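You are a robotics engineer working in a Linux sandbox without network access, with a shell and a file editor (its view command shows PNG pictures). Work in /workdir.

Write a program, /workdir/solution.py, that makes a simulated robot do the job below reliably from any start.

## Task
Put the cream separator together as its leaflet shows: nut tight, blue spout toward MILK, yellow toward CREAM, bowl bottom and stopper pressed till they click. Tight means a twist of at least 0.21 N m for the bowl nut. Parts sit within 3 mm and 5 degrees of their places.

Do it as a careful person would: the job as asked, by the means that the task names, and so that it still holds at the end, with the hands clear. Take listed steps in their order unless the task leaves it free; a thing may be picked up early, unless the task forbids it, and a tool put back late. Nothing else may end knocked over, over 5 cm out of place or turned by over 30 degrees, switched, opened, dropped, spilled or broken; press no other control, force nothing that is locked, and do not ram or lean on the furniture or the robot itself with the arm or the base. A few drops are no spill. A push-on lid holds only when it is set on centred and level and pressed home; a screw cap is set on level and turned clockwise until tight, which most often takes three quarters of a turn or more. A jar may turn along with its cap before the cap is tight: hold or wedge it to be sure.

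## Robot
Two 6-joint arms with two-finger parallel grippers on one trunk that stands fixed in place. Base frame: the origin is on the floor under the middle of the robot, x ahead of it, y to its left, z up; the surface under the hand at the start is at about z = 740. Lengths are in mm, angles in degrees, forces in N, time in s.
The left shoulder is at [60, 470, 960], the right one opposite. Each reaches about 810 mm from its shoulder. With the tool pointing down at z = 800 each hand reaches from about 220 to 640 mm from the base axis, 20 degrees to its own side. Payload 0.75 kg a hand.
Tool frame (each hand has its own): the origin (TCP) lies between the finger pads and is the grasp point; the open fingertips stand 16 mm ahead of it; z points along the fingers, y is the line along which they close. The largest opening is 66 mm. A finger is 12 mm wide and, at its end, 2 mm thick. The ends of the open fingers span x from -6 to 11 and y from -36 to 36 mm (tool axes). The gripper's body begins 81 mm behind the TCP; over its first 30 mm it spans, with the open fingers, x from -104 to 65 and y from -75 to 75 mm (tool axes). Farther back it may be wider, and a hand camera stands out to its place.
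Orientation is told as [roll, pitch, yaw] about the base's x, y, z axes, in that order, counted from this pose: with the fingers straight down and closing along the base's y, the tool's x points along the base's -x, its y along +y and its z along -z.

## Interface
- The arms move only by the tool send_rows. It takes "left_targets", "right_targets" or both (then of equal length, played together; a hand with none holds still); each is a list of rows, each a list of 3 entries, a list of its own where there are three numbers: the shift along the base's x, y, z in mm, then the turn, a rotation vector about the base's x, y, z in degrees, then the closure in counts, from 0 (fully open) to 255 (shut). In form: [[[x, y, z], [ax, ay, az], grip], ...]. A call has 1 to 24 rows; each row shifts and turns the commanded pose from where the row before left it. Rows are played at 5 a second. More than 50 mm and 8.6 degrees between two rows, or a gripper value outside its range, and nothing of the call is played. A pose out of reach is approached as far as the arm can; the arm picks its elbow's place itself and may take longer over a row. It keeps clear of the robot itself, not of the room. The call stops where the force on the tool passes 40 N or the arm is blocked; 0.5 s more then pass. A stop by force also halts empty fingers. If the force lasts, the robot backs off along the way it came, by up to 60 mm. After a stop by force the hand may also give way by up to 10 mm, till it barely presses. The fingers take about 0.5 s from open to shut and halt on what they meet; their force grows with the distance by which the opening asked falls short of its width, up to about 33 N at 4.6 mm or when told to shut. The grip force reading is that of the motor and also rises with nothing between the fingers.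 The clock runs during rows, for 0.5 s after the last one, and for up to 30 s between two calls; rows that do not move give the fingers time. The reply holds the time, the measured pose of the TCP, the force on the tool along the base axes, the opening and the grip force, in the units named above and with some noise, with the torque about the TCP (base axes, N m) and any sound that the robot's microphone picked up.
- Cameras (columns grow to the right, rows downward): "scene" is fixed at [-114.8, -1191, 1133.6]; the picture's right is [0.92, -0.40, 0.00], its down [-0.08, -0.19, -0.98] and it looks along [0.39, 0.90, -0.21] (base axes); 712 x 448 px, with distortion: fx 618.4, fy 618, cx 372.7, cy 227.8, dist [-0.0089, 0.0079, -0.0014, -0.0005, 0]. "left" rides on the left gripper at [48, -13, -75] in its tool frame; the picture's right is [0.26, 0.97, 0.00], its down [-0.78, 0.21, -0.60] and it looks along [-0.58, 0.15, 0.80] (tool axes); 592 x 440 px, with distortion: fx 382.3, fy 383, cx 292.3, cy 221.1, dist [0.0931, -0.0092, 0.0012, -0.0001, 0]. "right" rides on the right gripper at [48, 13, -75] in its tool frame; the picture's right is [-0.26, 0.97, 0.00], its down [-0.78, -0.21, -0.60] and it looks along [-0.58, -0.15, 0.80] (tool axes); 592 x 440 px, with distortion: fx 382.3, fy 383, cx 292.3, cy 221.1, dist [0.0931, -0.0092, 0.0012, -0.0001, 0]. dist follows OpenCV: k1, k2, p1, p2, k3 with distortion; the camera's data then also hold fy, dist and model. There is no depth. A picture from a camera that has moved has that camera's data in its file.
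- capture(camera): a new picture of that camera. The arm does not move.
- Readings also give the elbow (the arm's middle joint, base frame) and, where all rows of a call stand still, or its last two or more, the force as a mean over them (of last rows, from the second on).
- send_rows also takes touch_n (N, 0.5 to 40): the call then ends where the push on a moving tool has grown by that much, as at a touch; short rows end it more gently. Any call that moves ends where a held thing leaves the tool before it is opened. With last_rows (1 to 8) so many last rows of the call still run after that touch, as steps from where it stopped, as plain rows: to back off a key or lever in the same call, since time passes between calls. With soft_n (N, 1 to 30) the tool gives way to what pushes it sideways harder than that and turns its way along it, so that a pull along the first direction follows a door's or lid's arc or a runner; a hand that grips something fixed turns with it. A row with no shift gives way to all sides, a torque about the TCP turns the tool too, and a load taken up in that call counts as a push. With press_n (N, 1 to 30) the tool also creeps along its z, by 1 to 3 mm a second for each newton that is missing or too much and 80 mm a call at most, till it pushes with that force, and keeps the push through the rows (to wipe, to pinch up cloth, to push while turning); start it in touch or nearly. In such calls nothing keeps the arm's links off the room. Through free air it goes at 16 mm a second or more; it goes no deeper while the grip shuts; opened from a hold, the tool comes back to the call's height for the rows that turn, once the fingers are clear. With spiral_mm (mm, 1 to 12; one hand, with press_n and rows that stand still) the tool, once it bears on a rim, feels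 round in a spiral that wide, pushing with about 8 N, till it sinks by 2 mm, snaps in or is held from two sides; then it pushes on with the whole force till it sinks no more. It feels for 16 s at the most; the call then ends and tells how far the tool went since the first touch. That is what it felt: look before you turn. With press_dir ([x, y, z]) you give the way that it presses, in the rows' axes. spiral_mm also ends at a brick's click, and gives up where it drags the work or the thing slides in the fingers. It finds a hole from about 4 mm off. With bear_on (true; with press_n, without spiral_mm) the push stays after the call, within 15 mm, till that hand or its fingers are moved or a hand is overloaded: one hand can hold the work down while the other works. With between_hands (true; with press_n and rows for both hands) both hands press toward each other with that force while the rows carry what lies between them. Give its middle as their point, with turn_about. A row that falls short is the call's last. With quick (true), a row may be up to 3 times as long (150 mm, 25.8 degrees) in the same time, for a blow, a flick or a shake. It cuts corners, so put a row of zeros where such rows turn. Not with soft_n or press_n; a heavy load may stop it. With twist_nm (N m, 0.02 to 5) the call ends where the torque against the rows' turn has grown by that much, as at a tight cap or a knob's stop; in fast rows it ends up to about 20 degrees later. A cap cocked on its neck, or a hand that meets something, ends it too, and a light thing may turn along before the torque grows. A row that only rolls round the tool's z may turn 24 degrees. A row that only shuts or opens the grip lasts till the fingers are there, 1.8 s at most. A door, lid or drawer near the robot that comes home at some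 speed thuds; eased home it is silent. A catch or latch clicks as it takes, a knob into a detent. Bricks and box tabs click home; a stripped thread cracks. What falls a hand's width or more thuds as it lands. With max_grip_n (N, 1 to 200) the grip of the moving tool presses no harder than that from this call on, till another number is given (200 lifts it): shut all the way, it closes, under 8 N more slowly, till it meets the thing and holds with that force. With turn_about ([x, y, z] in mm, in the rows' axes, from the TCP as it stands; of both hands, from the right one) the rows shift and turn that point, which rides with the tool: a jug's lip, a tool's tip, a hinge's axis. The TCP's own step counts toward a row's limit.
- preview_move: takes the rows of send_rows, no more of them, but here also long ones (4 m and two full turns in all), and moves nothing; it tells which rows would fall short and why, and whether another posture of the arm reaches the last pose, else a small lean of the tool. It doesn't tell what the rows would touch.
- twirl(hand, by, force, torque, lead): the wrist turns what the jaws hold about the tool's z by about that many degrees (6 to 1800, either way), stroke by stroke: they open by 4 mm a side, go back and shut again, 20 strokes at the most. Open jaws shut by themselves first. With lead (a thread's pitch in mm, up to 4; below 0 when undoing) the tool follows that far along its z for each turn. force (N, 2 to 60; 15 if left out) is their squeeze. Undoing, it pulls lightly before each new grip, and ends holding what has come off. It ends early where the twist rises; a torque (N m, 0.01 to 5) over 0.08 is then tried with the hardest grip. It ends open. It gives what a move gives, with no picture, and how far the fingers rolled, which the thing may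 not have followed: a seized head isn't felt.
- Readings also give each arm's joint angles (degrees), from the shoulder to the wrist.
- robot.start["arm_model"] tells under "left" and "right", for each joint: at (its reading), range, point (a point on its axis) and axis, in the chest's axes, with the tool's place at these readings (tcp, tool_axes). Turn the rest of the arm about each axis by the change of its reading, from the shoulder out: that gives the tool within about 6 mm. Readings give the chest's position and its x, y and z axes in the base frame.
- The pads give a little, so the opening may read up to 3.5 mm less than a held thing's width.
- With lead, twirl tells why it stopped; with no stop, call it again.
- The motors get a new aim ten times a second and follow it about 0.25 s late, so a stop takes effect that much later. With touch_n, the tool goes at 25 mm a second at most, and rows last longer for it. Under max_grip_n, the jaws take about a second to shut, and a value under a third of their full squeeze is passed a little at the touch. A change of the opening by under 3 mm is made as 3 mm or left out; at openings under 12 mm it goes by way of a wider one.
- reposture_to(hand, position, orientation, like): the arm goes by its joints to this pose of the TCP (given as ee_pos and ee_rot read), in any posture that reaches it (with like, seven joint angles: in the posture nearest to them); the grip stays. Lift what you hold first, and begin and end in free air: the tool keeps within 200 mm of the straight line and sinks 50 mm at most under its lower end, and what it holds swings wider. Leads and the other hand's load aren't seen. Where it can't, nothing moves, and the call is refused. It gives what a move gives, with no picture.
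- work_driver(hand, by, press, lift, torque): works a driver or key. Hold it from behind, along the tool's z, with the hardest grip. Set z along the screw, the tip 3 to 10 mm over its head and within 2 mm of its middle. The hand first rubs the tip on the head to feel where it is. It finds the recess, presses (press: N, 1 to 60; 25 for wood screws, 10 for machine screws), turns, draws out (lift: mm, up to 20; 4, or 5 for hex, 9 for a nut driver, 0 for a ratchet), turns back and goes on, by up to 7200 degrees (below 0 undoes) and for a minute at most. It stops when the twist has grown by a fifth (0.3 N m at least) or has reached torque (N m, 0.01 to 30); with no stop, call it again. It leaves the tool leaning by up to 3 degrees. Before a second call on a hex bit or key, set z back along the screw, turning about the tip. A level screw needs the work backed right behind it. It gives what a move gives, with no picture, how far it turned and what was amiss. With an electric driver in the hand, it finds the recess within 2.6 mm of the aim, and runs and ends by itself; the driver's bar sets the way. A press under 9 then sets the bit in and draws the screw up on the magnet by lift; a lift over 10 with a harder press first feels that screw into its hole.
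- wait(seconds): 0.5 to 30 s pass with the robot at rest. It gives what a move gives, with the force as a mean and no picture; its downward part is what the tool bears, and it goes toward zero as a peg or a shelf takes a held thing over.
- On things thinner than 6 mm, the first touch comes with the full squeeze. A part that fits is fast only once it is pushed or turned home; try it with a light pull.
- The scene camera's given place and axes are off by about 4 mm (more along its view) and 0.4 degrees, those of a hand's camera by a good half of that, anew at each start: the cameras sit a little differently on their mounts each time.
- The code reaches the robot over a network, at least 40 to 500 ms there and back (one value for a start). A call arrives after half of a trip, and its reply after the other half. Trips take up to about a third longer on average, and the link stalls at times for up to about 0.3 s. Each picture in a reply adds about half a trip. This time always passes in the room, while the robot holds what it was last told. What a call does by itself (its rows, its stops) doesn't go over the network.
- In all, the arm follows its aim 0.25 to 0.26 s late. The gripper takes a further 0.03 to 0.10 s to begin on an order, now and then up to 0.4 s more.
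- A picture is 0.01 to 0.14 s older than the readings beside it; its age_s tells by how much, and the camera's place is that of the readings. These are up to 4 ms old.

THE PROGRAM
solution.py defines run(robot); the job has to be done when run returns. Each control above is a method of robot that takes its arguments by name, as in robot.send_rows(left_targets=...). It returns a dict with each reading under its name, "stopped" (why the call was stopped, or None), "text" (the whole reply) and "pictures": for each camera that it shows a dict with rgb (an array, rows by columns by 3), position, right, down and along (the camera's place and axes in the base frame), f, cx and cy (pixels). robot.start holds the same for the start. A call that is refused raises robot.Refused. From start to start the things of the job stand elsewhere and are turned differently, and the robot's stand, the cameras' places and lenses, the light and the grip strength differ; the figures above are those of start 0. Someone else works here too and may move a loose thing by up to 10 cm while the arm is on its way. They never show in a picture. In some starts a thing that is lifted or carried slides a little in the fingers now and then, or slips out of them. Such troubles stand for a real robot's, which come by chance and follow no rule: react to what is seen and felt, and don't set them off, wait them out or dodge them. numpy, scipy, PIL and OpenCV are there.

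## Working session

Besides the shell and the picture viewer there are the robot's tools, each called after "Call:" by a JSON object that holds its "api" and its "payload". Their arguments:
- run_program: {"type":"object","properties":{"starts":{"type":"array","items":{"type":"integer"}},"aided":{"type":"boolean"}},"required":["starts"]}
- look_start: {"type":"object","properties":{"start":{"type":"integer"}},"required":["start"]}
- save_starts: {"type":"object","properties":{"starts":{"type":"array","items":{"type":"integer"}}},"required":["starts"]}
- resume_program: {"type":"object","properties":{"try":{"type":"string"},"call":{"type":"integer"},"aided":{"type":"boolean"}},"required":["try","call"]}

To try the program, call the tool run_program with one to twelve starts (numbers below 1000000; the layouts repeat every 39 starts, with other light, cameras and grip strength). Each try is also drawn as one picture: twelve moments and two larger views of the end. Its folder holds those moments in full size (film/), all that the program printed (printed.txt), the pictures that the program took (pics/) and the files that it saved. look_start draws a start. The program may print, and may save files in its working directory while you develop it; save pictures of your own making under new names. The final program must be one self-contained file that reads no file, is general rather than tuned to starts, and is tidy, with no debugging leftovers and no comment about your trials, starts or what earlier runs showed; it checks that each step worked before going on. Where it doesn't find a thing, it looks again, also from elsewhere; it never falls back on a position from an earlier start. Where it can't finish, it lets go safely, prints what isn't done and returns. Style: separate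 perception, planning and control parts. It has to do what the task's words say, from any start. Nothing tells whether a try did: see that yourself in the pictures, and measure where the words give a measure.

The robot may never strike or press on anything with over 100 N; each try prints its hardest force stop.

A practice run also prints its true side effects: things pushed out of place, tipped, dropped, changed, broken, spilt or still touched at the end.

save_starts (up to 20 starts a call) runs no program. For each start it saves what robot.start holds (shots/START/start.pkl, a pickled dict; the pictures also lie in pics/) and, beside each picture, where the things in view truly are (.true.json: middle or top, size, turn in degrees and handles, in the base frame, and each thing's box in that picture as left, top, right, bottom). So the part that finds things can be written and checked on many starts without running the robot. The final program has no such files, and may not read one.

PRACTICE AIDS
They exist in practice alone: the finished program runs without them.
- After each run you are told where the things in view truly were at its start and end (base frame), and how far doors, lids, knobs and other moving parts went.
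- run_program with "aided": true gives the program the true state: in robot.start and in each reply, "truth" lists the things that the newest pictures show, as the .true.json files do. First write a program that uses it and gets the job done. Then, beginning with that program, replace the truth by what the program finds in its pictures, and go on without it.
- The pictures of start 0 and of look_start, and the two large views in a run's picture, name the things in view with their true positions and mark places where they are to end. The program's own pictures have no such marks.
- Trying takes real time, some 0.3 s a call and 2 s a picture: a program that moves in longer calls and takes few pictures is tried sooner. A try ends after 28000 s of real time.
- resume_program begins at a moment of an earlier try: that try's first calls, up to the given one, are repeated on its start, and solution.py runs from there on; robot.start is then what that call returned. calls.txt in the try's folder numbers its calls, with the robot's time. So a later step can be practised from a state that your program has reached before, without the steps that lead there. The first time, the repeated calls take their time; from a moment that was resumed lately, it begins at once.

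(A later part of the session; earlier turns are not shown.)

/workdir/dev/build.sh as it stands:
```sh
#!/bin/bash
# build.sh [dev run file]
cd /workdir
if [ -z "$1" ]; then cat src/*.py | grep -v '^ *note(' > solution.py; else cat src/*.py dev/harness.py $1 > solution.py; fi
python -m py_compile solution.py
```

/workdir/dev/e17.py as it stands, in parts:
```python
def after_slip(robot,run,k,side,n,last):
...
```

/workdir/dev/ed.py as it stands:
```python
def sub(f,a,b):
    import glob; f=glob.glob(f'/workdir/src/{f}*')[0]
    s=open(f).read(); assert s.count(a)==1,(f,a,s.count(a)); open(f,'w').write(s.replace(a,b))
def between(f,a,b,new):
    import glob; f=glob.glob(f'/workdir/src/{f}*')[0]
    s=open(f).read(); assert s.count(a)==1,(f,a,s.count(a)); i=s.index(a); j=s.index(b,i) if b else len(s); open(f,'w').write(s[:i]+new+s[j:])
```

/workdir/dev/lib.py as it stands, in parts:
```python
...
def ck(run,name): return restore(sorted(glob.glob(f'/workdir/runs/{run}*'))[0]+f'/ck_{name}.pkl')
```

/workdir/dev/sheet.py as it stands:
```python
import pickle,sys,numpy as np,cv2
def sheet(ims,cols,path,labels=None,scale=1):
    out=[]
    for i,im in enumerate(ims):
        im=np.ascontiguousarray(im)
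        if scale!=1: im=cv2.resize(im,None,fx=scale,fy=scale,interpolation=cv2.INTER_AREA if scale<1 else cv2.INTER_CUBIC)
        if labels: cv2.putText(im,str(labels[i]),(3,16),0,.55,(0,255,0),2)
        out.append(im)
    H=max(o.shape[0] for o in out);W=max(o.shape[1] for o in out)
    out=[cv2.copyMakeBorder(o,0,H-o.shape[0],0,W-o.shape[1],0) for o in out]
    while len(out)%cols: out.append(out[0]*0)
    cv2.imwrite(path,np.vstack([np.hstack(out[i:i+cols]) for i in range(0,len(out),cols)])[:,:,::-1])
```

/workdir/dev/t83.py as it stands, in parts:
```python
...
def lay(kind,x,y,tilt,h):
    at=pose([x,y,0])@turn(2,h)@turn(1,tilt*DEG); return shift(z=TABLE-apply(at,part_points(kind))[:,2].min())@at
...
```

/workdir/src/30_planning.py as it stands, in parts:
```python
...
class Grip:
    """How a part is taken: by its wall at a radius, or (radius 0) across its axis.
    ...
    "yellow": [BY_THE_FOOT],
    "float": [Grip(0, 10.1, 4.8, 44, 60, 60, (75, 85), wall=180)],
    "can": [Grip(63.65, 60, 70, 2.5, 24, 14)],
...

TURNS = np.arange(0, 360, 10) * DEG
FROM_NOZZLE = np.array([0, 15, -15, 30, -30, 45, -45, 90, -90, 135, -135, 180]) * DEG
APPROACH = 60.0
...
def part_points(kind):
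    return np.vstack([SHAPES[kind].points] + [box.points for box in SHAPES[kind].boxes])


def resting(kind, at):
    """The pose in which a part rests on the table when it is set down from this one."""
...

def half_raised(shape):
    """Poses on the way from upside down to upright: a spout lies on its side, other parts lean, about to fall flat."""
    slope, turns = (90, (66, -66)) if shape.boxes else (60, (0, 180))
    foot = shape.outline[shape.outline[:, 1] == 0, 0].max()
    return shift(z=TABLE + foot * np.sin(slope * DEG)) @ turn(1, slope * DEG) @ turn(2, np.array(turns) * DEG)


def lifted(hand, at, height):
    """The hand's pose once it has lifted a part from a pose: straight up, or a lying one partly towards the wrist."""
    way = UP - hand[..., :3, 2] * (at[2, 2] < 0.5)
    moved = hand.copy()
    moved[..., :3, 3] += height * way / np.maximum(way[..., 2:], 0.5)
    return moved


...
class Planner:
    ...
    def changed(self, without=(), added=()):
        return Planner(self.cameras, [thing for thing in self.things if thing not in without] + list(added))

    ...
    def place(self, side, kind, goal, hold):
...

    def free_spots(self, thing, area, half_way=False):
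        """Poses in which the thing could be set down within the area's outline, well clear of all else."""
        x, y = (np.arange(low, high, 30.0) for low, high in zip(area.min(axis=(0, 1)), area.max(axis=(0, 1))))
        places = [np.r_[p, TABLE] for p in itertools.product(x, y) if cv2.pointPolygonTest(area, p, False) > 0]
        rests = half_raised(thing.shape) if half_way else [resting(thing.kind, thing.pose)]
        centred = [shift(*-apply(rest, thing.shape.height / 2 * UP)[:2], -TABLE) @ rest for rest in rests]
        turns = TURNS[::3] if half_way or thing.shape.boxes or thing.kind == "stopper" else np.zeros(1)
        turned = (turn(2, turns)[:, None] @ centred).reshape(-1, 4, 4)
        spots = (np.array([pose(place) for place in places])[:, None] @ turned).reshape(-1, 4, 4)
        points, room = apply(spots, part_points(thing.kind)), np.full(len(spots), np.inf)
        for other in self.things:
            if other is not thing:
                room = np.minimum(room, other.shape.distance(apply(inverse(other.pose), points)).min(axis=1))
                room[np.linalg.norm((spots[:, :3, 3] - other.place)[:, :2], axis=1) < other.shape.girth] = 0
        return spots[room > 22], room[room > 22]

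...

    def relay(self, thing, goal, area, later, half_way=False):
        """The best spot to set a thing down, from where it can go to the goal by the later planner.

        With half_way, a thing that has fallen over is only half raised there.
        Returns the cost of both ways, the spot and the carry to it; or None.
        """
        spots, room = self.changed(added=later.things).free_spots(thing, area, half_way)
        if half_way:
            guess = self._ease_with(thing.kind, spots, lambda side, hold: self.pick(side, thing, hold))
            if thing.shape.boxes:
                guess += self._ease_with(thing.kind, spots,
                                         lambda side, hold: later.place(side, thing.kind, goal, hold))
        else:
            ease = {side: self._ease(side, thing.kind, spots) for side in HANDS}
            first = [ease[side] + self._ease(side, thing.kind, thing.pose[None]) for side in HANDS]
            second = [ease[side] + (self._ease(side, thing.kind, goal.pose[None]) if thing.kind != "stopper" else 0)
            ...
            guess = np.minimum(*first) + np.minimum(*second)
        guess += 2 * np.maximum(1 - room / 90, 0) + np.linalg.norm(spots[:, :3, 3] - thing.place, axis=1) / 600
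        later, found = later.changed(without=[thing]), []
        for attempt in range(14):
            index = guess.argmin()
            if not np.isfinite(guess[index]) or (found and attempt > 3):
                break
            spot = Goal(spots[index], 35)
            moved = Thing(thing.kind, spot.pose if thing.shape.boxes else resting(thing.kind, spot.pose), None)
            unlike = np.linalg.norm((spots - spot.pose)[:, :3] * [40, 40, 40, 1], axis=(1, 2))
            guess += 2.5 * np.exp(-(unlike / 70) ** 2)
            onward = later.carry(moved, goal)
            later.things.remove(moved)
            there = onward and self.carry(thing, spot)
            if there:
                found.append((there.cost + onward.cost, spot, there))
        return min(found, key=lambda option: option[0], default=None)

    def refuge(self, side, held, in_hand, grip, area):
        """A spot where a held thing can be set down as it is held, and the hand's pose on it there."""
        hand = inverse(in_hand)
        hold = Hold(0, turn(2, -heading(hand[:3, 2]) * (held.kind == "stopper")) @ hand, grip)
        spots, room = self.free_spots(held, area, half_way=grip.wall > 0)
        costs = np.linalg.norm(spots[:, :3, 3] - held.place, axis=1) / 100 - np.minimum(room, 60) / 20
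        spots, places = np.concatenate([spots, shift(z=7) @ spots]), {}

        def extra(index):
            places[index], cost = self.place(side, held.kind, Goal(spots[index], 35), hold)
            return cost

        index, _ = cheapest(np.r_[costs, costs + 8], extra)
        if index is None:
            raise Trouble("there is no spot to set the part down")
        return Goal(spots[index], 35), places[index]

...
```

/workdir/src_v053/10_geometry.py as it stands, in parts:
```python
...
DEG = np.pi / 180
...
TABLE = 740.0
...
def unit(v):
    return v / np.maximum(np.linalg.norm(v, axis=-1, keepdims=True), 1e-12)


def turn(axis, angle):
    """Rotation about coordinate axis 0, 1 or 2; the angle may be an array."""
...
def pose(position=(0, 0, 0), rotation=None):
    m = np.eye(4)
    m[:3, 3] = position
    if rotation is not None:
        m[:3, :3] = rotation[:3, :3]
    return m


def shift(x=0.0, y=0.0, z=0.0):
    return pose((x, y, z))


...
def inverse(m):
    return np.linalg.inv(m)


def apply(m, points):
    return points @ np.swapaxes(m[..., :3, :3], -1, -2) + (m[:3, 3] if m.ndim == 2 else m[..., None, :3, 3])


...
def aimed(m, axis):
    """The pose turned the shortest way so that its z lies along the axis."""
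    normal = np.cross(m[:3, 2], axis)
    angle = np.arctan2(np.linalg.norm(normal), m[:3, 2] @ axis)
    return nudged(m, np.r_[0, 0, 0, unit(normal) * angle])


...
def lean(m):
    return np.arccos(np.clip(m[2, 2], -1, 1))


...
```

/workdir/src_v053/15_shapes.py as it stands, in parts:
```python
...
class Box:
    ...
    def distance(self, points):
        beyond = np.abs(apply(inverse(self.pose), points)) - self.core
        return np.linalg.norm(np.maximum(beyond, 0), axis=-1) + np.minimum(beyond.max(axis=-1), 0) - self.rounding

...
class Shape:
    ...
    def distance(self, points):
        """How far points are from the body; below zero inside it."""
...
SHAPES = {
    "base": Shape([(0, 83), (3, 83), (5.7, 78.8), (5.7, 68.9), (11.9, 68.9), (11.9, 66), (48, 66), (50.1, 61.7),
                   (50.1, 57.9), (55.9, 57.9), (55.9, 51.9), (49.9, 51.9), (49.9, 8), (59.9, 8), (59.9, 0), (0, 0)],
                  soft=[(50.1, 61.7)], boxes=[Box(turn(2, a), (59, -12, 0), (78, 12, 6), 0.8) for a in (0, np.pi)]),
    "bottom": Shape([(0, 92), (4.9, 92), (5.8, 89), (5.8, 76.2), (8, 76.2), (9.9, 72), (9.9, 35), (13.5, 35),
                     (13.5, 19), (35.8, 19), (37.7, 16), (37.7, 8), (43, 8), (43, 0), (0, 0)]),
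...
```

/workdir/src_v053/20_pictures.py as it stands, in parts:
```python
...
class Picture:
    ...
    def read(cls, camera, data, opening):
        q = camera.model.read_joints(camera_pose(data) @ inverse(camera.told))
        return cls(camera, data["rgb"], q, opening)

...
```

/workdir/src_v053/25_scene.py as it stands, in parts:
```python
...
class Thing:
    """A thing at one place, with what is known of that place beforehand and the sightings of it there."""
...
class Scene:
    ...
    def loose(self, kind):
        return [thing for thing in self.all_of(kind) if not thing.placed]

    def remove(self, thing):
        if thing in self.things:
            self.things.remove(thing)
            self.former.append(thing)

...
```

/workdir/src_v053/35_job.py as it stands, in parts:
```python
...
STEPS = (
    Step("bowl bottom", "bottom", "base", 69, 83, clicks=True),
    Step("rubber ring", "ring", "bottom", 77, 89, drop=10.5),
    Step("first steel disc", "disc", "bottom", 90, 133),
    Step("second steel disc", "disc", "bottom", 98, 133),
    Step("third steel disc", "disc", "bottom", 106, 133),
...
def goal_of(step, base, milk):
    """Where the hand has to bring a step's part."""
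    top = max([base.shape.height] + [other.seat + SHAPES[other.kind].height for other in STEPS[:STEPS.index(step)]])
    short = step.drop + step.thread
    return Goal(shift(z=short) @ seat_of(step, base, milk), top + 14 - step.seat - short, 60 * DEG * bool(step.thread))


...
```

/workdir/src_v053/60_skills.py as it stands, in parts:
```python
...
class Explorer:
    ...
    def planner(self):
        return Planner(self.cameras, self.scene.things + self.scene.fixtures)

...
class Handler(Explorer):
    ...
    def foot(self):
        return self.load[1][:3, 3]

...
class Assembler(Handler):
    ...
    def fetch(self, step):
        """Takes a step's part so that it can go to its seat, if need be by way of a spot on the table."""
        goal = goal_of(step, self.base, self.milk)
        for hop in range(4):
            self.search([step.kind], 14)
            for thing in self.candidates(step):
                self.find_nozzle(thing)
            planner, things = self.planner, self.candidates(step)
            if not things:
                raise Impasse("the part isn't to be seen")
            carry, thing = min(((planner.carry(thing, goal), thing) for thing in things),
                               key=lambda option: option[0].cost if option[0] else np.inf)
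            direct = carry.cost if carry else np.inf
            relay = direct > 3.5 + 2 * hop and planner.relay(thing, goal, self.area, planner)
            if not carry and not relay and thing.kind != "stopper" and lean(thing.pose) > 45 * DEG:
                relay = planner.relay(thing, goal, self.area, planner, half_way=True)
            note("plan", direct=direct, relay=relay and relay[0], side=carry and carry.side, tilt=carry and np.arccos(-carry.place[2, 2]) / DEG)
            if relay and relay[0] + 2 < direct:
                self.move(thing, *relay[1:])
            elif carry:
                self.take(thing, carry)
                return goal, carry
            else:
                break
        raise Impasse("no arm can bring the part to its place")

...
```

```bash
cd /workdir; sed -n 120,215p src/25_scene.py; awk -F'[][]' '$2>=679' runs/053_start262/notes.txt | cut -c1-260 | head -70
```

```text
    """The things of these kinds that stand on the table in the picture, as (kind, sighting).

    With rough, the camera's pose is still some millimetres and degrees off.
    """
    plan, found = Plan(picture), []
    for kind in kinds:
        looks, shape = KINDS[kind], SHAPES[kind]
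        if kind == "stopper":
            guesses, tries = stopper_guesses(picture, plan), None
            doubt = spread(5, 8, 3, 5) if rough else spread(5, 1.5, 1.5, 5)
        else:
            score = np.mean([plan.circle(*circle) for circle in looks.circles], axis=0)
            guesses = [Thing.on_table(kind, pose(np.r_[place, 0])).pose
                       for place in plan.peaks(score, 0.17, looks.count + 2)]
            doubt = spread(5, 8, 3) if rough else spread(5, 5 if kind == "ring" else 1.5, 0.7)
        for guess in guesses:
            if kind != "stopper":
                ray = (guess[:3, 3] - plan.eye) / -plan.height
                tries = twist_grid(*[steps(1.5, 1.5)] * 2, steps(12 if rough else 4.5 * (kind == "ring"), 1.5))
                tries[:, :2] += tries[:, 2:3] * ray[:2]
            seen = picture.fit(shape, guess, doubt, tries, known, boxes=False)
            if seen is not None and seen.support > looks.support:
                seen.colour = picture.colour(apply(seen.pose, circle_points(*looks.paint)))
                if seen.colour is not None and looks.colour(*seen.colour):
                    found.append((kind, seen))
    accepted, standing = [], list(known)
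    for kind, seen in sorted(found, key=lambda f: -f[1].support - 0.002 * SHAPES[f[0]].radius):
        points, _, share = picture.contour(SHAPES[kind], seen.pose, 6, standing, boxes=False)
        points = apply(seen.pose, points)
        if share > 0.4 and all(np.percentile(other.shape.distance(apply(inverse(other.pose), points)), 10) > 0
                               for other in standing):
            accepted.append((kind, seen))
            standing.append(Thing(kind, seen.pose, None))
    return accepted


def rim_guesses(picture, shape):
    """Poses of a round part in which one of its wide rims would be one of the picture's ellipses."""
    for cone in picture.cones:
        (low, middle, high), axes = np.linalg.eigh(cone)
        ahead = np.sqrt((middle - low) / (high - low)) * axes[:, 0] * np.sign(axes[2, 0])
        sideways = np.sqrt((high - middle) / (high - low)) * axes[:, 2]
        for aside, way in itertools.product((sideways, -sideways), (1, -1)):
            centre = (low * aside + high * ahead) / np.sqrt(-low * high)
            facing = aimed(np.eye(4), way * (aside + ahead))
            yield from (picture.eye @ pose(r * centre, facing) @ shift(z=-z)
                        for r, z in shape.rims if r > shape.girth / 2)


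def knob_guesses(pictures):
    """Poses of the stopper, pointing any way, whose knob would be a dark spot in all of the pictures."""
    spots = [cv2.GaussianBlur(p.dullness, (0, 0), 8) - cv2.GaussianBlur(p.dullness, (0, 0), 26) for p in pictures]
    points, directions = LYING_STOPPER.contour(np.zeros(3), 4)
    axes = unit(np.random.default_rng(0).normal(size=(9000, 3)))
    pixels = peaks(spots[-1], 0.08, 8)
    for ray in pictures[-1].camera.rays(pixels) if len(pixels) and len(pictures) > 1 else ():
        places = apply(pictures[-1].eye, np.outer(np.arange(80, 420), ray))
        knob = places[sum(sample(spot, p.pixels(places)) for spot, p in zip(spots, pictures)).argmax()]
        scores, frames = 0, np.tile(pose(knob), (len(axes), 1, 1))
        for picture in pictures:
            sideways = unit(np.cross(picture.eye[:3, 3] - knob, axes))
            frames[:, :3, :3] = np.dstack([axes, sideways, np.cross(axes, sideways)])
            scores = scores + picture.agreement(points, directions, frames)
        yield from (aimed(pose(knob), axis) @ shift(z=-KNOB) for axis in axes[np.argsort(-scores)[:4]])


def stem_guesses(pictures, can):
    """Poses of the stopper in the can whose stem would lie along what looks like brass in the pictures."""
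    def warmth(points):
        return np.mean([sample(picture.warmth, picture.pixels(points)) for picture in pictures], axis=0)

    places = twist_grid(*[steps(60, 2)] * 2, np.arange(18, 80, 2))[:, :3]
    places = apply(can.pose, places[(can.shape.distance(places) > 2) & (np.hypot(*places[:, :2].T) < 62)])
    places = places[warmth(places) > 0.55]
    if len(places) > 50 and len(pictures) > 1:
        feet, beyond = np.random.default_rng(0).choice(places, (2, 30000))
        axes, along = unit(beyond - feet), np.arange(-6, 76, 4)
        scores = warmth(feet[:, None] + axes[:, None] * along[:, None]) @ np.where((along > 0) & (along < 68), 1, -1)
        yield from (aimed(pose(feet[k]), axes[k]) for k in np.argsort(-scores)[:150])


def is_borne(shape, at, others, slack):
    """Whether a part at this pose would touch the table or another thing, without cutting into one."""
    points = apply(at, shape.points)
    gap = min([points[:, 2].min() - TABLE] + [other.shape.distance(apply(inverse(other.pose), points)).min()
                                              for other in others if np.linalg.norm(other.place - at[:3, 3]) < 220])
    return abs(gap - 2) < slack


def find_astray(pictures, kind, others):
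    """A part that leans or lies anyhow, as the last picture and maybe others show it: its sightings, the last first."""
    shape, looks = SHAPES[kind], KINDS[kind]
    wiggles = twist_grid(*[(-1, 0, 1)] * 3, *[steps(2, 2) * DEG] * 2)

    def promise(guess):
        contours = ((picture, *picture.contour(shape, guess, 9, (), boxes=False)) for picture in pictures)
[679] near s=[(0.67, np.float64(0.82), array([ 0.8, -0.2, -0. ])), (0.68, np.float64(0.82), array([ 0.8, -0.2, -0. ]))]
[679] seated off=[ 0.81 -0.19 -0.02  0.04 -0.08 -0.  ]
[679] misfit share=0.79 off=[ 1.59 -1.76 -0.02  0.04 -0.08 -0.  ]
[679] checkpoint step11 call=679 t=1630.44
[679] ==== float 
[679] plan direct=0.00 relay=False side=right tilt=0.00
[681] before grip there=True fresh=True s=0.56 share=1.00 off=[ 0.06  0.05 -0.    0.   -0.   -0.  ] votes=0.00
[684] before grip there=True fresh=True s=0.58 share=0.96 off=[ 0.06  0.02 -0.    0.   -0.   -0.  ] votes=0.00
[687] at grip miss=[-0.49  0.34  0.99  0.15  0.26  0.06]
[688] closed miss=[0.04 0.23 0.6  0.17 0.16 0.26] opening=10.70 width=11.80 f=[-3.7 -0.8  0.6]
[690] held scores=[0.58 0.58] moved=[ 0.37 -0.   -0.13 -0.82 -0.61 -0.  ]
[691] reply stopped=stopped in row 12 (right hand): the held thing left the tool; the commanded pose is now the measured one heard=thud
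[691] TROUBLE why=the right arm: stopped in row 12 (right hand): the held thing left the tool; the commanded pose is now the measured one
[697] search missing=['float'] spot=[ 530. -195.  745.]
[699] searched missing=['float']
[699] astray s=[(0.57, array([ 584., -110.,  761.]), array([ 0.16,  0.15, -0.98]))]
[701] plan direct=3.22 relay=False side=right tilt=20.00
[704] gone kind=float s=0.22 share=1.00
[704] before grip there=False fresh=False s=0.66 share=1.00 off=[ 0. -0. -0.  0. -0.  0.] votes=0.00
[704] TROUBLE why=the part isn't where it was
[705] search missing=['float'] spot=[ 555. -120.  745.]
[707] searched missing=['float']
[707] astray s=[(0.7, array([ 587., -108.,  757.]), array([-0.15,  0.09, -0.98]))]
[709] astray s=[(0.57, array([ 584., -108.,  758.]), array([ 0.15, -0.05, -0.99])), (0.74, array([ 586., -107.,  758.]), array([ 0.14, -0.06, -0.99]))]
[709] plan direct=inf relay=None side=None tilt=None
[709] TROUBLE why=no arm can bring the part to its place
[710] plan direct=inf relay=None side=None tilt=None
[710] TROUBLE why=no arm can bring the part to its place
[710] FAULT why=Traceback (most recent call last):
```

```bash
cd /workdir; export OMP_NUM_THREADS=1; cat > /tmp/e.py <<'EOF'
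exec(open('dev/ed.py').read())
sub('30','''    "float": [Grip(0, 10.1, 4.8, 44, 60, 60, (75, 85), wall=180)],''','''    "float": [Grip(0, 10.1, 4.8, 44, 60, 60, (0, 15, 30, 45, 75, 85), wall=180)],''')
sub('30','''TURNS = np.arange(0, 360, 10) * DEG
''','''RAISINGS = {"blue": [(90,)], "yellow": [(90,)], "float": [(60,), (138, 60)], "stopper": []}

TURNS = np.arange(0, 360, 10) * DEG
''')
between('30','def half_raised(shape):','def lifted(','''def raisings(kind):
    """The ways to stand a fallen part up: the slopes of its axis, in degrees, at which it is set down in turn.

    A spout then lies on its side. Other parts lean, at last so that they fall onto their foot.
    """
    return RAISINGS.get(kind, [(60,)])


def leaning(kind, slope):
    """The poses in which a part touches the table with its axis at a slope."""
    shape, tipped = SHAPES[kind], turn(1, slope * DEG)
    lowest = apply(tipped, shape.points)[:, 2].min()
    return shift(z=TABLE - lowest) @ tipped @ turn(2, np.array((66, -66) if shape.boxes else (0, 180)) * DEG)


''')
sub('30','''    def free_spots(self, thing, area, half_way=False):
        """Poses in which the thing could be set down within the area's outline, well clear of all else."""''','''    def free_spots(self, thing, area, slopes=()):
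        """Poses, at rest or at these slopes, in which the thing could be set down in the area, well clear of all."""''')
sub('30','''        rests = half_raised(thing.shape) if half_way else [resting(thing.kind, thing.pose)]''','''        rests = [at for slope in slopes for at in leaning(thing.kind, slope)] or [resting(thing.kind, thing.pose)]''')
sub('30','''TURNS[::3] if half_way or thing.shape.boxes''','''TURNS[::3] if slopes or thing.shape.boxes''')
sub('30','''    def relay(self, thing, goal, area, later, half_way=False):
        """The best spot to set a thing down, from where it can go to the goal by the later planner.

        With half_way, a thing that has fallen over is only half raised there.
        Returns the cost of both ways, the spot and the carry to it; or None.
        """
        spots, room = self.changed(added=later.things).free_spots(thing, area, half_way)
        if half_way:''','''    def relay(self, thing, goal, area, later, slopes=()):
        """The best spot to set a thing down, from where it can go to the goal by the later planner.

        With slopes, a thing that has fallen over is raised to the first of them there, and later to the others.
        Returns the cost of the whole way, the spot and the carry to it; or None.
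        """
        spots, room = self.changed(added=later.things).free_spots(thing, area, slopes[:1])
        if slopes:''')
between('30','''            moved = Thing(thing.kind, spot.pose if thing.shape.boxes''','''        return min(found, key=lambda option''','''            stays = thing.shape.boxes or slopes[1:]
            moved = Thing(thing.kind, spot.pose if stays else resting(thing.kind, spot.pose), None)
            unlike = np.linalg.norm((spots - spot.pose)[:, :3] * [40, 40, 40, 1], axis=(1, 2))
            guess += 2.5 * np.exp(-(unlike / 70) ** 2)
            onward = later.changed(added=[moved]).onward_cost(moved, goal, area, slopes[1:])
            if np.isfinite(onward) and (there := self.carry(thing, spot)):
                found.append((there.cost + onward, spot, there))
''')
sub('30','''    def refuge(self''','''    def onward_cost(self, thing, goal, area, slopes):
        """The cost of taking a thing to the goal: directly, or after raising it through these slopes."""
        if slopes:
            relay = self.relay(thing, goal, area, self, slopes)
            return relay[0] if relay else np.inf
        carry = self.carry(thing, goal)
        return carry.cost if carry else np.inf

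    def refuge(self''')
sub('30','''self.free_spots(held, area, half_way=grip.wall > 0)''','''self.free_spots(held, area, raisings(held.kind)[-1] if grip.wall else ())''')
sub('60','''            if not carry and not relay and thing.kind != "stopper" and lean(thing.pose) > 45 * DEG:
                relay = planner.relay(thing, goal, self.area, planner, half_way=True)
''','''            for slopes in raisings(thing.kind) if not carry and lean(thing.pose) > 45 * DEG else ():
                relay = relay or planner.relay(thing, goal, self.area, planner, slopes)
''')
EOF
python /tmp/e.py; grep -n "half_way\|half_raised" src/*; grep -n "def circle_points" -A6 src/10_geometry.py
```

```text
137:def circle_points(radius, z, count=24):
138-    angles = np.linspace(0, 2 * np.pi, count, endpoint=False)
139-    return np.c_[radius * np.cos(angles), radius * np.sin(angles), np.full(count, z)]
140-
141-
142-def pointing_down(yaw=0.0, tilt=0.0):
143-    """A hand that faces along yaw, with its fingers tilted from straight down towards that side."""
```

```bash
cd /workdir; export OMP_NUM_THREADS=1; cat > /tmp/e.py <<'EOF'
exec(open('dev/ed.py').read())
sub('30','''            onward = later.changed(added=[moved]).onward_cost(moved, goal, area, slopes[1:])
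''','''            later.things.append(moved)
            onward = later.onward_cost(moved, goal, area, slopes[1:])
            later.things.remove(moved)
''')
EOF
python /tmp/e.py; cat > dev/t87.py <<'EOF'
from lib import *
from t83 import lay
def plan(w,thing,step):
    w.scene.things.append(thing); p=w.planner; goal=goal_of(step,w.base,w.milk); t=time.time()
    c=p.carry(thing,goal); r=p.relay(thing,goal,w.area,p); used=None
    for s in raisings(thing.kind) if not c else ():
        if not r: r=p.relay(thing,goal,w.area,p,s); used=s
    print(thing.kind,(thing.place-w.base.place).round(),round(lean(thing.pose)/DEG),'direct',c and round(c.cost,1),'relay',r and round(r[0],1),used, r and (r[2].side,r[1].pose[:3,3].round(),round(np.arccos(-(thing.pose@r[2].pick)[2,2])/DEG),round(np.arccos(-(r[1].pose@r[2].place)[2,2])/DEG)),round(time.time()-t),flush=True)
    w.scene.things.remove(thing)
if __name__=='__main__':
    k=int(sys.argv[1]); rng=np.random.default_rng(k)
    w=ck('053_start262' if k<2 else '049_start254','step11'); w.scene.things.remove(w.scene.loose('float')[0])
    if k==0:
        plan(w,Thing('float',lay('float',582,-106,180,0),None),STEPS[11])
        plan(w,Thing('float',aimed(pose([586,-107,758]),unit([.14,-.06,-.99])),None),STEPS[11])
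    for tilt in (180,138,180,138):
        while True:
            at=lay('float',*(w.base.place[:2]+rng.uniform(-170,170,2)),tilt,rng.uniform(0,7))
            P=apply(at,part_points('float'))
            if min(t.shape.distance(apply(inverse(t.pose),P)).min() for t in w.planner.things)>0: break
        plan(w,Thing('float',at,None),STEPS[11])
EOF
cd dev; nproc; for k in 0 1 2 3; do timeout 500 python t87.py $k > /tmp/t87_$k.txt 2>&1 & done; wait; cat /tmp/t87_*.txt
```

```text
1
float [159.  -4.  24.] 180 direct None relay 34.1 (138, 60) ('right', array([ 320., -397.,  762.]), 15, 27) 34
float [163.  -5.  18.] 171 direct None relay 35.5 (138, 60) ('right', array([ 500., -277.,  762.]), 29, 12) 29
float [ 47. -78.  24.] 180 direct None relay 37.4 (138, 60) ('right', array([ 497., -348.,  762.]), 45, 14) 30
float [-164.  107.   22.] 138 direct None relay 29.1 (60,) ('left', array([412., 264., 759.]), 34, 45) 7
float [36. 78. 24.] 180 direct None relay 43.7 (138, 60) ('left', array([283.,  11., 762.]), 45, 5) 13
float [148. 107.  22.] 138 direct None relay None (138, 60) None 5
float [  4. 153.  24.] 180 direct None relay 36.3 (138, 60) ('left', array([527., 266., 762.]), 15, 28) 28
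float [153. -64.  22.] 138 direct None relay 38.5 (138, 60) ('right', array([ 350., -405.,  762.]), 8, 3) 29
float [111. -31.  24.] 180 direct None relay 34.2 (138, 60) ('right', array([ 320., -397.,  762.]), 15, 27) 31
float [-161.   86.   22.] 138 direct None relay 32.8 (138, 60) ('left', array([290.,  23., 762.]), 42, 42) 12
float [-81. -69.  24.] 180 direct None relay 35.4 (138, 60) ('right', array([ 366., -497.,  762.]), 30, 12) 28
float [-106. -151.   22.] 138 direct None relay 24.3 (60,) ('right', array([ 405., -500.,  759.]), 33, 45) 5
float [ 45. 159.  24.] 180 direct None relay 32.1 (138, 60) ('right', array([ 419., -111.,  762.]), 0, 42) 33
float [ -37. -106.   22.] 138 direct None relay 32.2 (138, 60) ('right', array([ 306., -437.,  762.]), 57, 27) 25
float [-141.  -89.   24.] 180 direct None relay 33.7 (138, 60) ('right', array([ 314., -175.,  762.]), 15, 27) 36
float [  -7. -116.   22.] 138 direct None relay None (138, 60) None 15
float [-131.  -37.   24.] 180 direct None relay 32.3 (138, 60) ('right', array([ 419., -111.,  762.]), 0, 42) 35
float [155. -73.  22.] 138 direct None relay 23.7 (60,) ('right', array([ 376., -505.,  759.]), 33, 45) 4
```

```bash
cd /workdir; sed -n 1,14p dev/e17.py > dev/e20.py; cat >> dev/e20.py <<'EOF'
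def run(robot):
    after_slip(robot,'053_start262',11,'right',691,11)
EOF
cat dev/e20.py; dev/build.sh dev/e20.py
```

```text
def after_slip(robot,run,k,side,n,last):
    import glob
    w=restore(sorted(glob.glob(f'/workdir/runs/{run}*'))[0]+f'/ck_step{k}.pkl',robot); step=STEPS[k]; DEV.calls=n
    for a in w.arms.values(): a.lose_count()
    w.side=side; w.grip=GRIPS[step.kind]; w.topmost=None; w.arm.grip=255
    w.scene.remove(w.scene.loose(step.kind)[0]); w._set_load((step.kind,np.eye(4)))
    try:
        w.recover(step)
        for step in STEPS[k:last+1]: w.do(step)
    except Trouble as t: print(t)
    w.stand_back()
CASES=(('039_start217',8,569,8),('039_start219',8,732,8),('039_start218',0,89,0),('039_start221',11,694,11))
def run(robot):
    after_slip(robot,'053_start262',11,'right',691,11)
```

Call:
{"api": "resume_program", "payload": {"try": "053_start262", "call": 691}}

```text
start 262: the program ran to its end; ended at 1499 s after 96 calls; force stops 0; side effects: none; picture: runs/054_start262/film.png
truly, at the start (base frame, mm): steel disc middle [378.0, -7.0, 751.0], turned -172.0 degrees; steel disc middle [412.0, 188.0, 751.0], turned -75.0 degrees; steel disc middle [256.0, 295.0, 751.0], turned 129.0 degrees; brass top disc middle [598.0, 279.0, 751.0], turned 98.0 degrees; bowl hood middle [521.0, 121.0, 772.0], turned 110.0 degrees; blue milk spout middle [280.0, -239.0, 772.0], turned 77.0 degrees; yellow cream spout middle [426.0, -298.0, 766.0], turned -90.0 degrees; float chamber middle [318.0, -461.0, 759.0], turned 165.0 degrees; orange float middle [524.0, -44.0, 752.0], turned -22.0 degrees; milk can middle [633.0, -443.0, 779.0], turned -103.0 degrees; bowl bottom middle [260.0, 45.0, 786.0], turned -102.0 degrees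; bowl nut middle [665.0, 187.0, 747.0], turned -161.0 degrees; can stopper middle [394.0, 94.0, 750.0], turned 143.0 degrees; stopper holder middle [260.0, -100.0, 751.0], turned -90.0 degrees; separator leaflet middle [718.0, -108.0, 873.0], turned -91.0 degrees
truly, at the end (base frame, mm): steel disc middle [420.0, -101.0, 841.0], turned 157.0 degrees; steel disc middle [420.0, -101.0, 849.0], turned -116.0 degrees; steel disc middle [420.0, -100.0, 857.0], turned 84.0 degrees; brass top disc middle [420.0, -100.0, 865.0], turned 27.0 degrees; bowl hood middle [420.0, -101.0, 854.0], turned 69.0 degrees; blue milk spout middle [421.0, -76.0, 830.0], turned -90.0 degrees; yellow cream spout middle [421.0, -127.0, 882.0], turned -90.0 degrees; float chamber middle [422.0, -102.0, 921.0], turned -150.0 degrees; orange float middle [582.0, -106.0, 752.0], turned 134.0 degrees; milk can middle [633.0, -443.0, 779.0], turned -103.0 degrees; bowl nut middle [420.0, -100.0, 894.0], turned -176.0 degrees; can stopper middle [394.0, 94.0, 750.0], turned 143.0 degrees; ring rest middle [249.0, 172.0, 744.0], turned -87.0 degrees
float: the part isn't where it was
float: the part isn't where it was
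float: the part isn't where it was
float: the part isn't where it was
float: the part isn't where it was
float: the part isn't where it was
float: the part isn't where it was
float: the part isn't where it was
float: the part isn't where it was
float: the part isn't where it was
gave up on the float
```

```bash
cd /workdir; cut -c1-260 runs/054_start262/notes.txt | head -70; ls runs/054_start262/*.jpg | head -30; cat dev/ns.py
```

```text
[697] checkpoint step11 call=697 t=862.59
[697] ==== float 
[697] search missing=['float'] spot=[ 530. -195.  745.]
[699] searched missing=['float']
[699] astray s=[(0.59, array([ 585., -109.,  759.]), array([ 0.19,  0.15, -0.97]))]
[701] plan direct=3.24 relay=False side=right tilt=20.00
[704] gone kind=float s=0.22 share=1.00
[704] before grip there=False fresh=False s=0.63 share=1.00 off=[ 0. -0. -0.  0. -0.  0.] votes=0.00
[704] TROUBLE why=the part isn't where it was
[705] search missing=['float'] spot=[ 555. -120.  745.]
[707] searched missing=['float']
[707] astray s=[(0.71, array([ 587., -108.,  757.]), array([-0.13,  0.06, -0.99]))]
[709] astray s=[(0.58, array([ 585., -108.,  764.]), array([ 0.13, -0.07, -0.99])), (0.75, array([ 586., -107.,  758.]), array([ 0.13, -0.06, -0.99]))]
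[709] plan direct=inf relay=34.54 side=None tilt=None
[709] move kind=float start=[ 585.23 -107.75  762.9 ] to=[ 499.62 -277.29  761.93] side=right cost=10.35
[712] before grip there=True fresh=False s=0.58 share=1.00 off=[ 0.  0. -0. -0.  0. -0.] votes=0.00
[712] TROUBLE why=the part isn't where it was
[713] search missing=['float'] spot=[555. -95. 745.]
[716] searched missing=['float']
[716] astray s=[(0.73, array([ 587., -108.,  758.]), array([-0.16,  0.03, -0.99]))]
[718] astray s=[(0.56, array([ 585., -108.,  762.]), array([ 0.16, -0.09, -0.98])), (0.77, array([ 586., -108.,  759.]), array([ 0.15, -0.15, -0.98]))]
[718] plan direct=inf relay=34.74 side=None tilt=None
[718] move kind=float start=[ 585.25 -107.73  761.95] to=[ 499.62 -277.29  761.93] side=right cost=10.56
[721] gone kind=float s=0.30 share=1.00
[721] before grip there=False fresh=False s=0.56 share=1.00 off=[ 0.  0. -0. -0.  0. -0.] votes=0.00
[721] TROUBLE why=the part isn't where it was
[722] search missing=['float'] spot=[ 555. -120.  745.]
[724] searched missing=['float']
[724] astray s=[]
[724] search missing=['float'] spot=[ 555. -270.  745.]
[726] searched missing=['float']
[726] astray s=[(0.63, array([ 585., -113.,  761.]), array([ 0.12,  0.98, -0.17]))]
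[729] astray s=[(0.67, array([ 587., -107.,  759.]), array([-0.08, -0.09, -0.99])), (0.61, array([ 586., -107.,  761.]), array([-0.02, -0.1 , -0.99]))]
[729] plan direct=inf relay=35.01 side=None tilt=None
[729] move kind=float start=[ 586.55 -107.37  760.88] to=[ 499.62 -277.29  761.93] side=right cost=10.83
[731] before grip there=True fresh=False s=0.67 share=1.00 off=[-0.    0.    0.01  0.   -0.02  0.  ] votes=0.00
[731] TROUBLE why=the part isn't where it was
[732] search missing=['float'] spot=[580. -95. 745.]
[735] searched missing=['float']
[735] astray s=[(0.77, array([ 586., -108.,  761.]), array([-0.07, -0.12, -0.99]))]
[737] astray s=[(0.72, array([ 585., -109.,  761.]), array([ 0.09,  0.18, -0.98])), (0.75, array([ 586., -108.,  760.]), array([ 0.09,  0.03, -1.  ]))]
[737] plan direct=inf relay=33.65 side=None tilt=None
[737] move kind=float start=[ 585.43 -108.59  760.09] to=[ 319.62 -397.29  761.93] side=right cost=8.53
[739] gone kind=float s=0.32 share=1.00
[739] before grip there=False fresh=False s=0.72 share=1.00 off=[ 0.  0. -0. -0.  0. -0.] votes=0.00
[739] TROUBLE why=the part isn't where it was
[740] search missing=['float'] spot=[ 555. -120.  745.]
[743] searched missing=['float']
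[743] astray s=[(0.69, array([ 586., -108.,  757.]), array([-0.  ,  0.02, -1.  ]))]
[745] astray s=[(0.63, array([ 587., -109.,  763.]), array([-0.11,  0.09, -0.99])), (0.71, array([ 588., -108.,  757.]), array([-0.14,  0.13, -0.98]))]
[745] plan direct=inf relay=34.33 side=None tilt=None
[745] move kind=float start=[ 586.97 -108.77  762.22] to=[ 499.62 -277.29  761.93] side=right cost=10.15
[748] gone kind=float s=0.32 share=1.00
[748] before grip there=False fresh=False s=0.63 share=1.00 off=[ 0.    0.   -0.01  0.01  0.02  0.  ] votes=0.00
[748] TROUBLE why=the part isn't where it was
[749] search missing=['float'] spot=[ 555. -120.  745.]
[751] searched missing=['float']
[751] astray s=[(0.66, array([ 585., -108.,  758.]), array([ 0.25,  0.03, -0.97]))]
[753] astray s=[(0.66, array([ 587., -110.,  763.]), array([-0.15,  0.08, -0.99])), (0.68, array([ 586., -108.,  757.]), array([-0.02,  0.03, -1.  ]))]
[753] plan direct=inf relay=34.40 side=None tilt=None
[753] move kind=float start=[ 586.87 -109.13  761.25] to=[ 499.62 -277.29  761.93] side=right cost=10.22
[756] gone kind=float s=0.32 share=1.00
[756] before grip there=False fresh=False s=0.66 share=1.00 off=[-0.03  0.04 -0.12 -0.02 -0.15 -0.01] votes=0.00
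[756] TROUBLE why=the part isn't where it was
[757] search missing=['float'] spot=[ 555. -120.  745.]
[759] searched missing=['float']
[759] astray s=[(0.67, array([ 585., -108.,  758.]), array([ 0.29,  0.03, -0.96]))]
[761] astray s=[(0.6, array([ 585., -109.,  764.]), array([ 0.13, -0.05, -0.99])), (0.75, array([ 586., -108.,  758.]), array([ 0.12, -0.05, -0.99]))]
[761] plan direct=inf relay=34.54 side=None tilt=None
[761] move kind=float start=[ 585.15 -108.22  762.95] to=[ 499.62 -277.29  761.93] side=right cost=10.36
runs/054_start262/n0699_astray.jpg
runs/054_start262/n0699_searched.jpg
runs/054_start262/n0704_before_grip.jpg
runs/054_start262/n0704_gone.jpg
runs/054_start262/n0707_astray.jpg
runs/054_start262/n0707_searched.jpg
runs/054_start262/n0709_astray.jpg
runs/054_start262/n0712_before_grip.jpg
runs/054_start262/n0716_astray.jpg
runs/054_start262/n0716_searched.jpg
runs/054_start262/n0718_astray.jpg
runs/054_start262/n0721_before_grip.jpg
runs/054_start262/n0721_gone.jpg
runs/054_start262/n0724_searched.jpg
runs/054_start262/n0726_astray.jpg
runs/054_start262/n0726_searched.jpg
runs/054_start262/n0729_astray.jpg
runs/054_start262/n0731_before_grip.jpg
runs/054_start262/n0735_astray.jpg
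runs/054_start262/n0735_searched.jpg
runs/054_start262/n0737_astray.jpg
runs/054_start262/n0739_before_grip.jpg
runs/054_start262/n0739_gone.jpg
runs/054_start262/n0743_astray.jpg
runs/054_start262/n0743_searched.jpg
runs/054_start262/n0745_astray.jpg
runs/054_start262/n0748_before_grip.jpg
runs/054_start262/n0748_gone.jpg
runs/054_start262/n0751_astray.jpg
runs/054_start262/n0751_searched.jpg
import sys,glob,cv2,os
from sheet import sheet
d=sorted(glob.glob(f'/workdir/runs/{sys.argv[1]}*'))[0]; fs=[]
for a in sys.argv[2:]: fs+=sorted(glob.glob(f'{d}/n{int(a):04d}*.jpg')) if a.isdigit() else sorted(glob.glob(f'{d}/n*{a}*.jpg'))
n=len(fs); sheet([cv2.imread(f)[:,:,::-1] for f in fs],min(n,3 if n<10 else 4),'/workdir/pics/ns.png',[os.path.basename(f)[1:-4] for f in fs],1 if n<7 else .8 if n<10 else .65)
```

```bash
cd /workdir; python dev/ns.py 054 707 709 712 716 721
```

```text
(no output)
```

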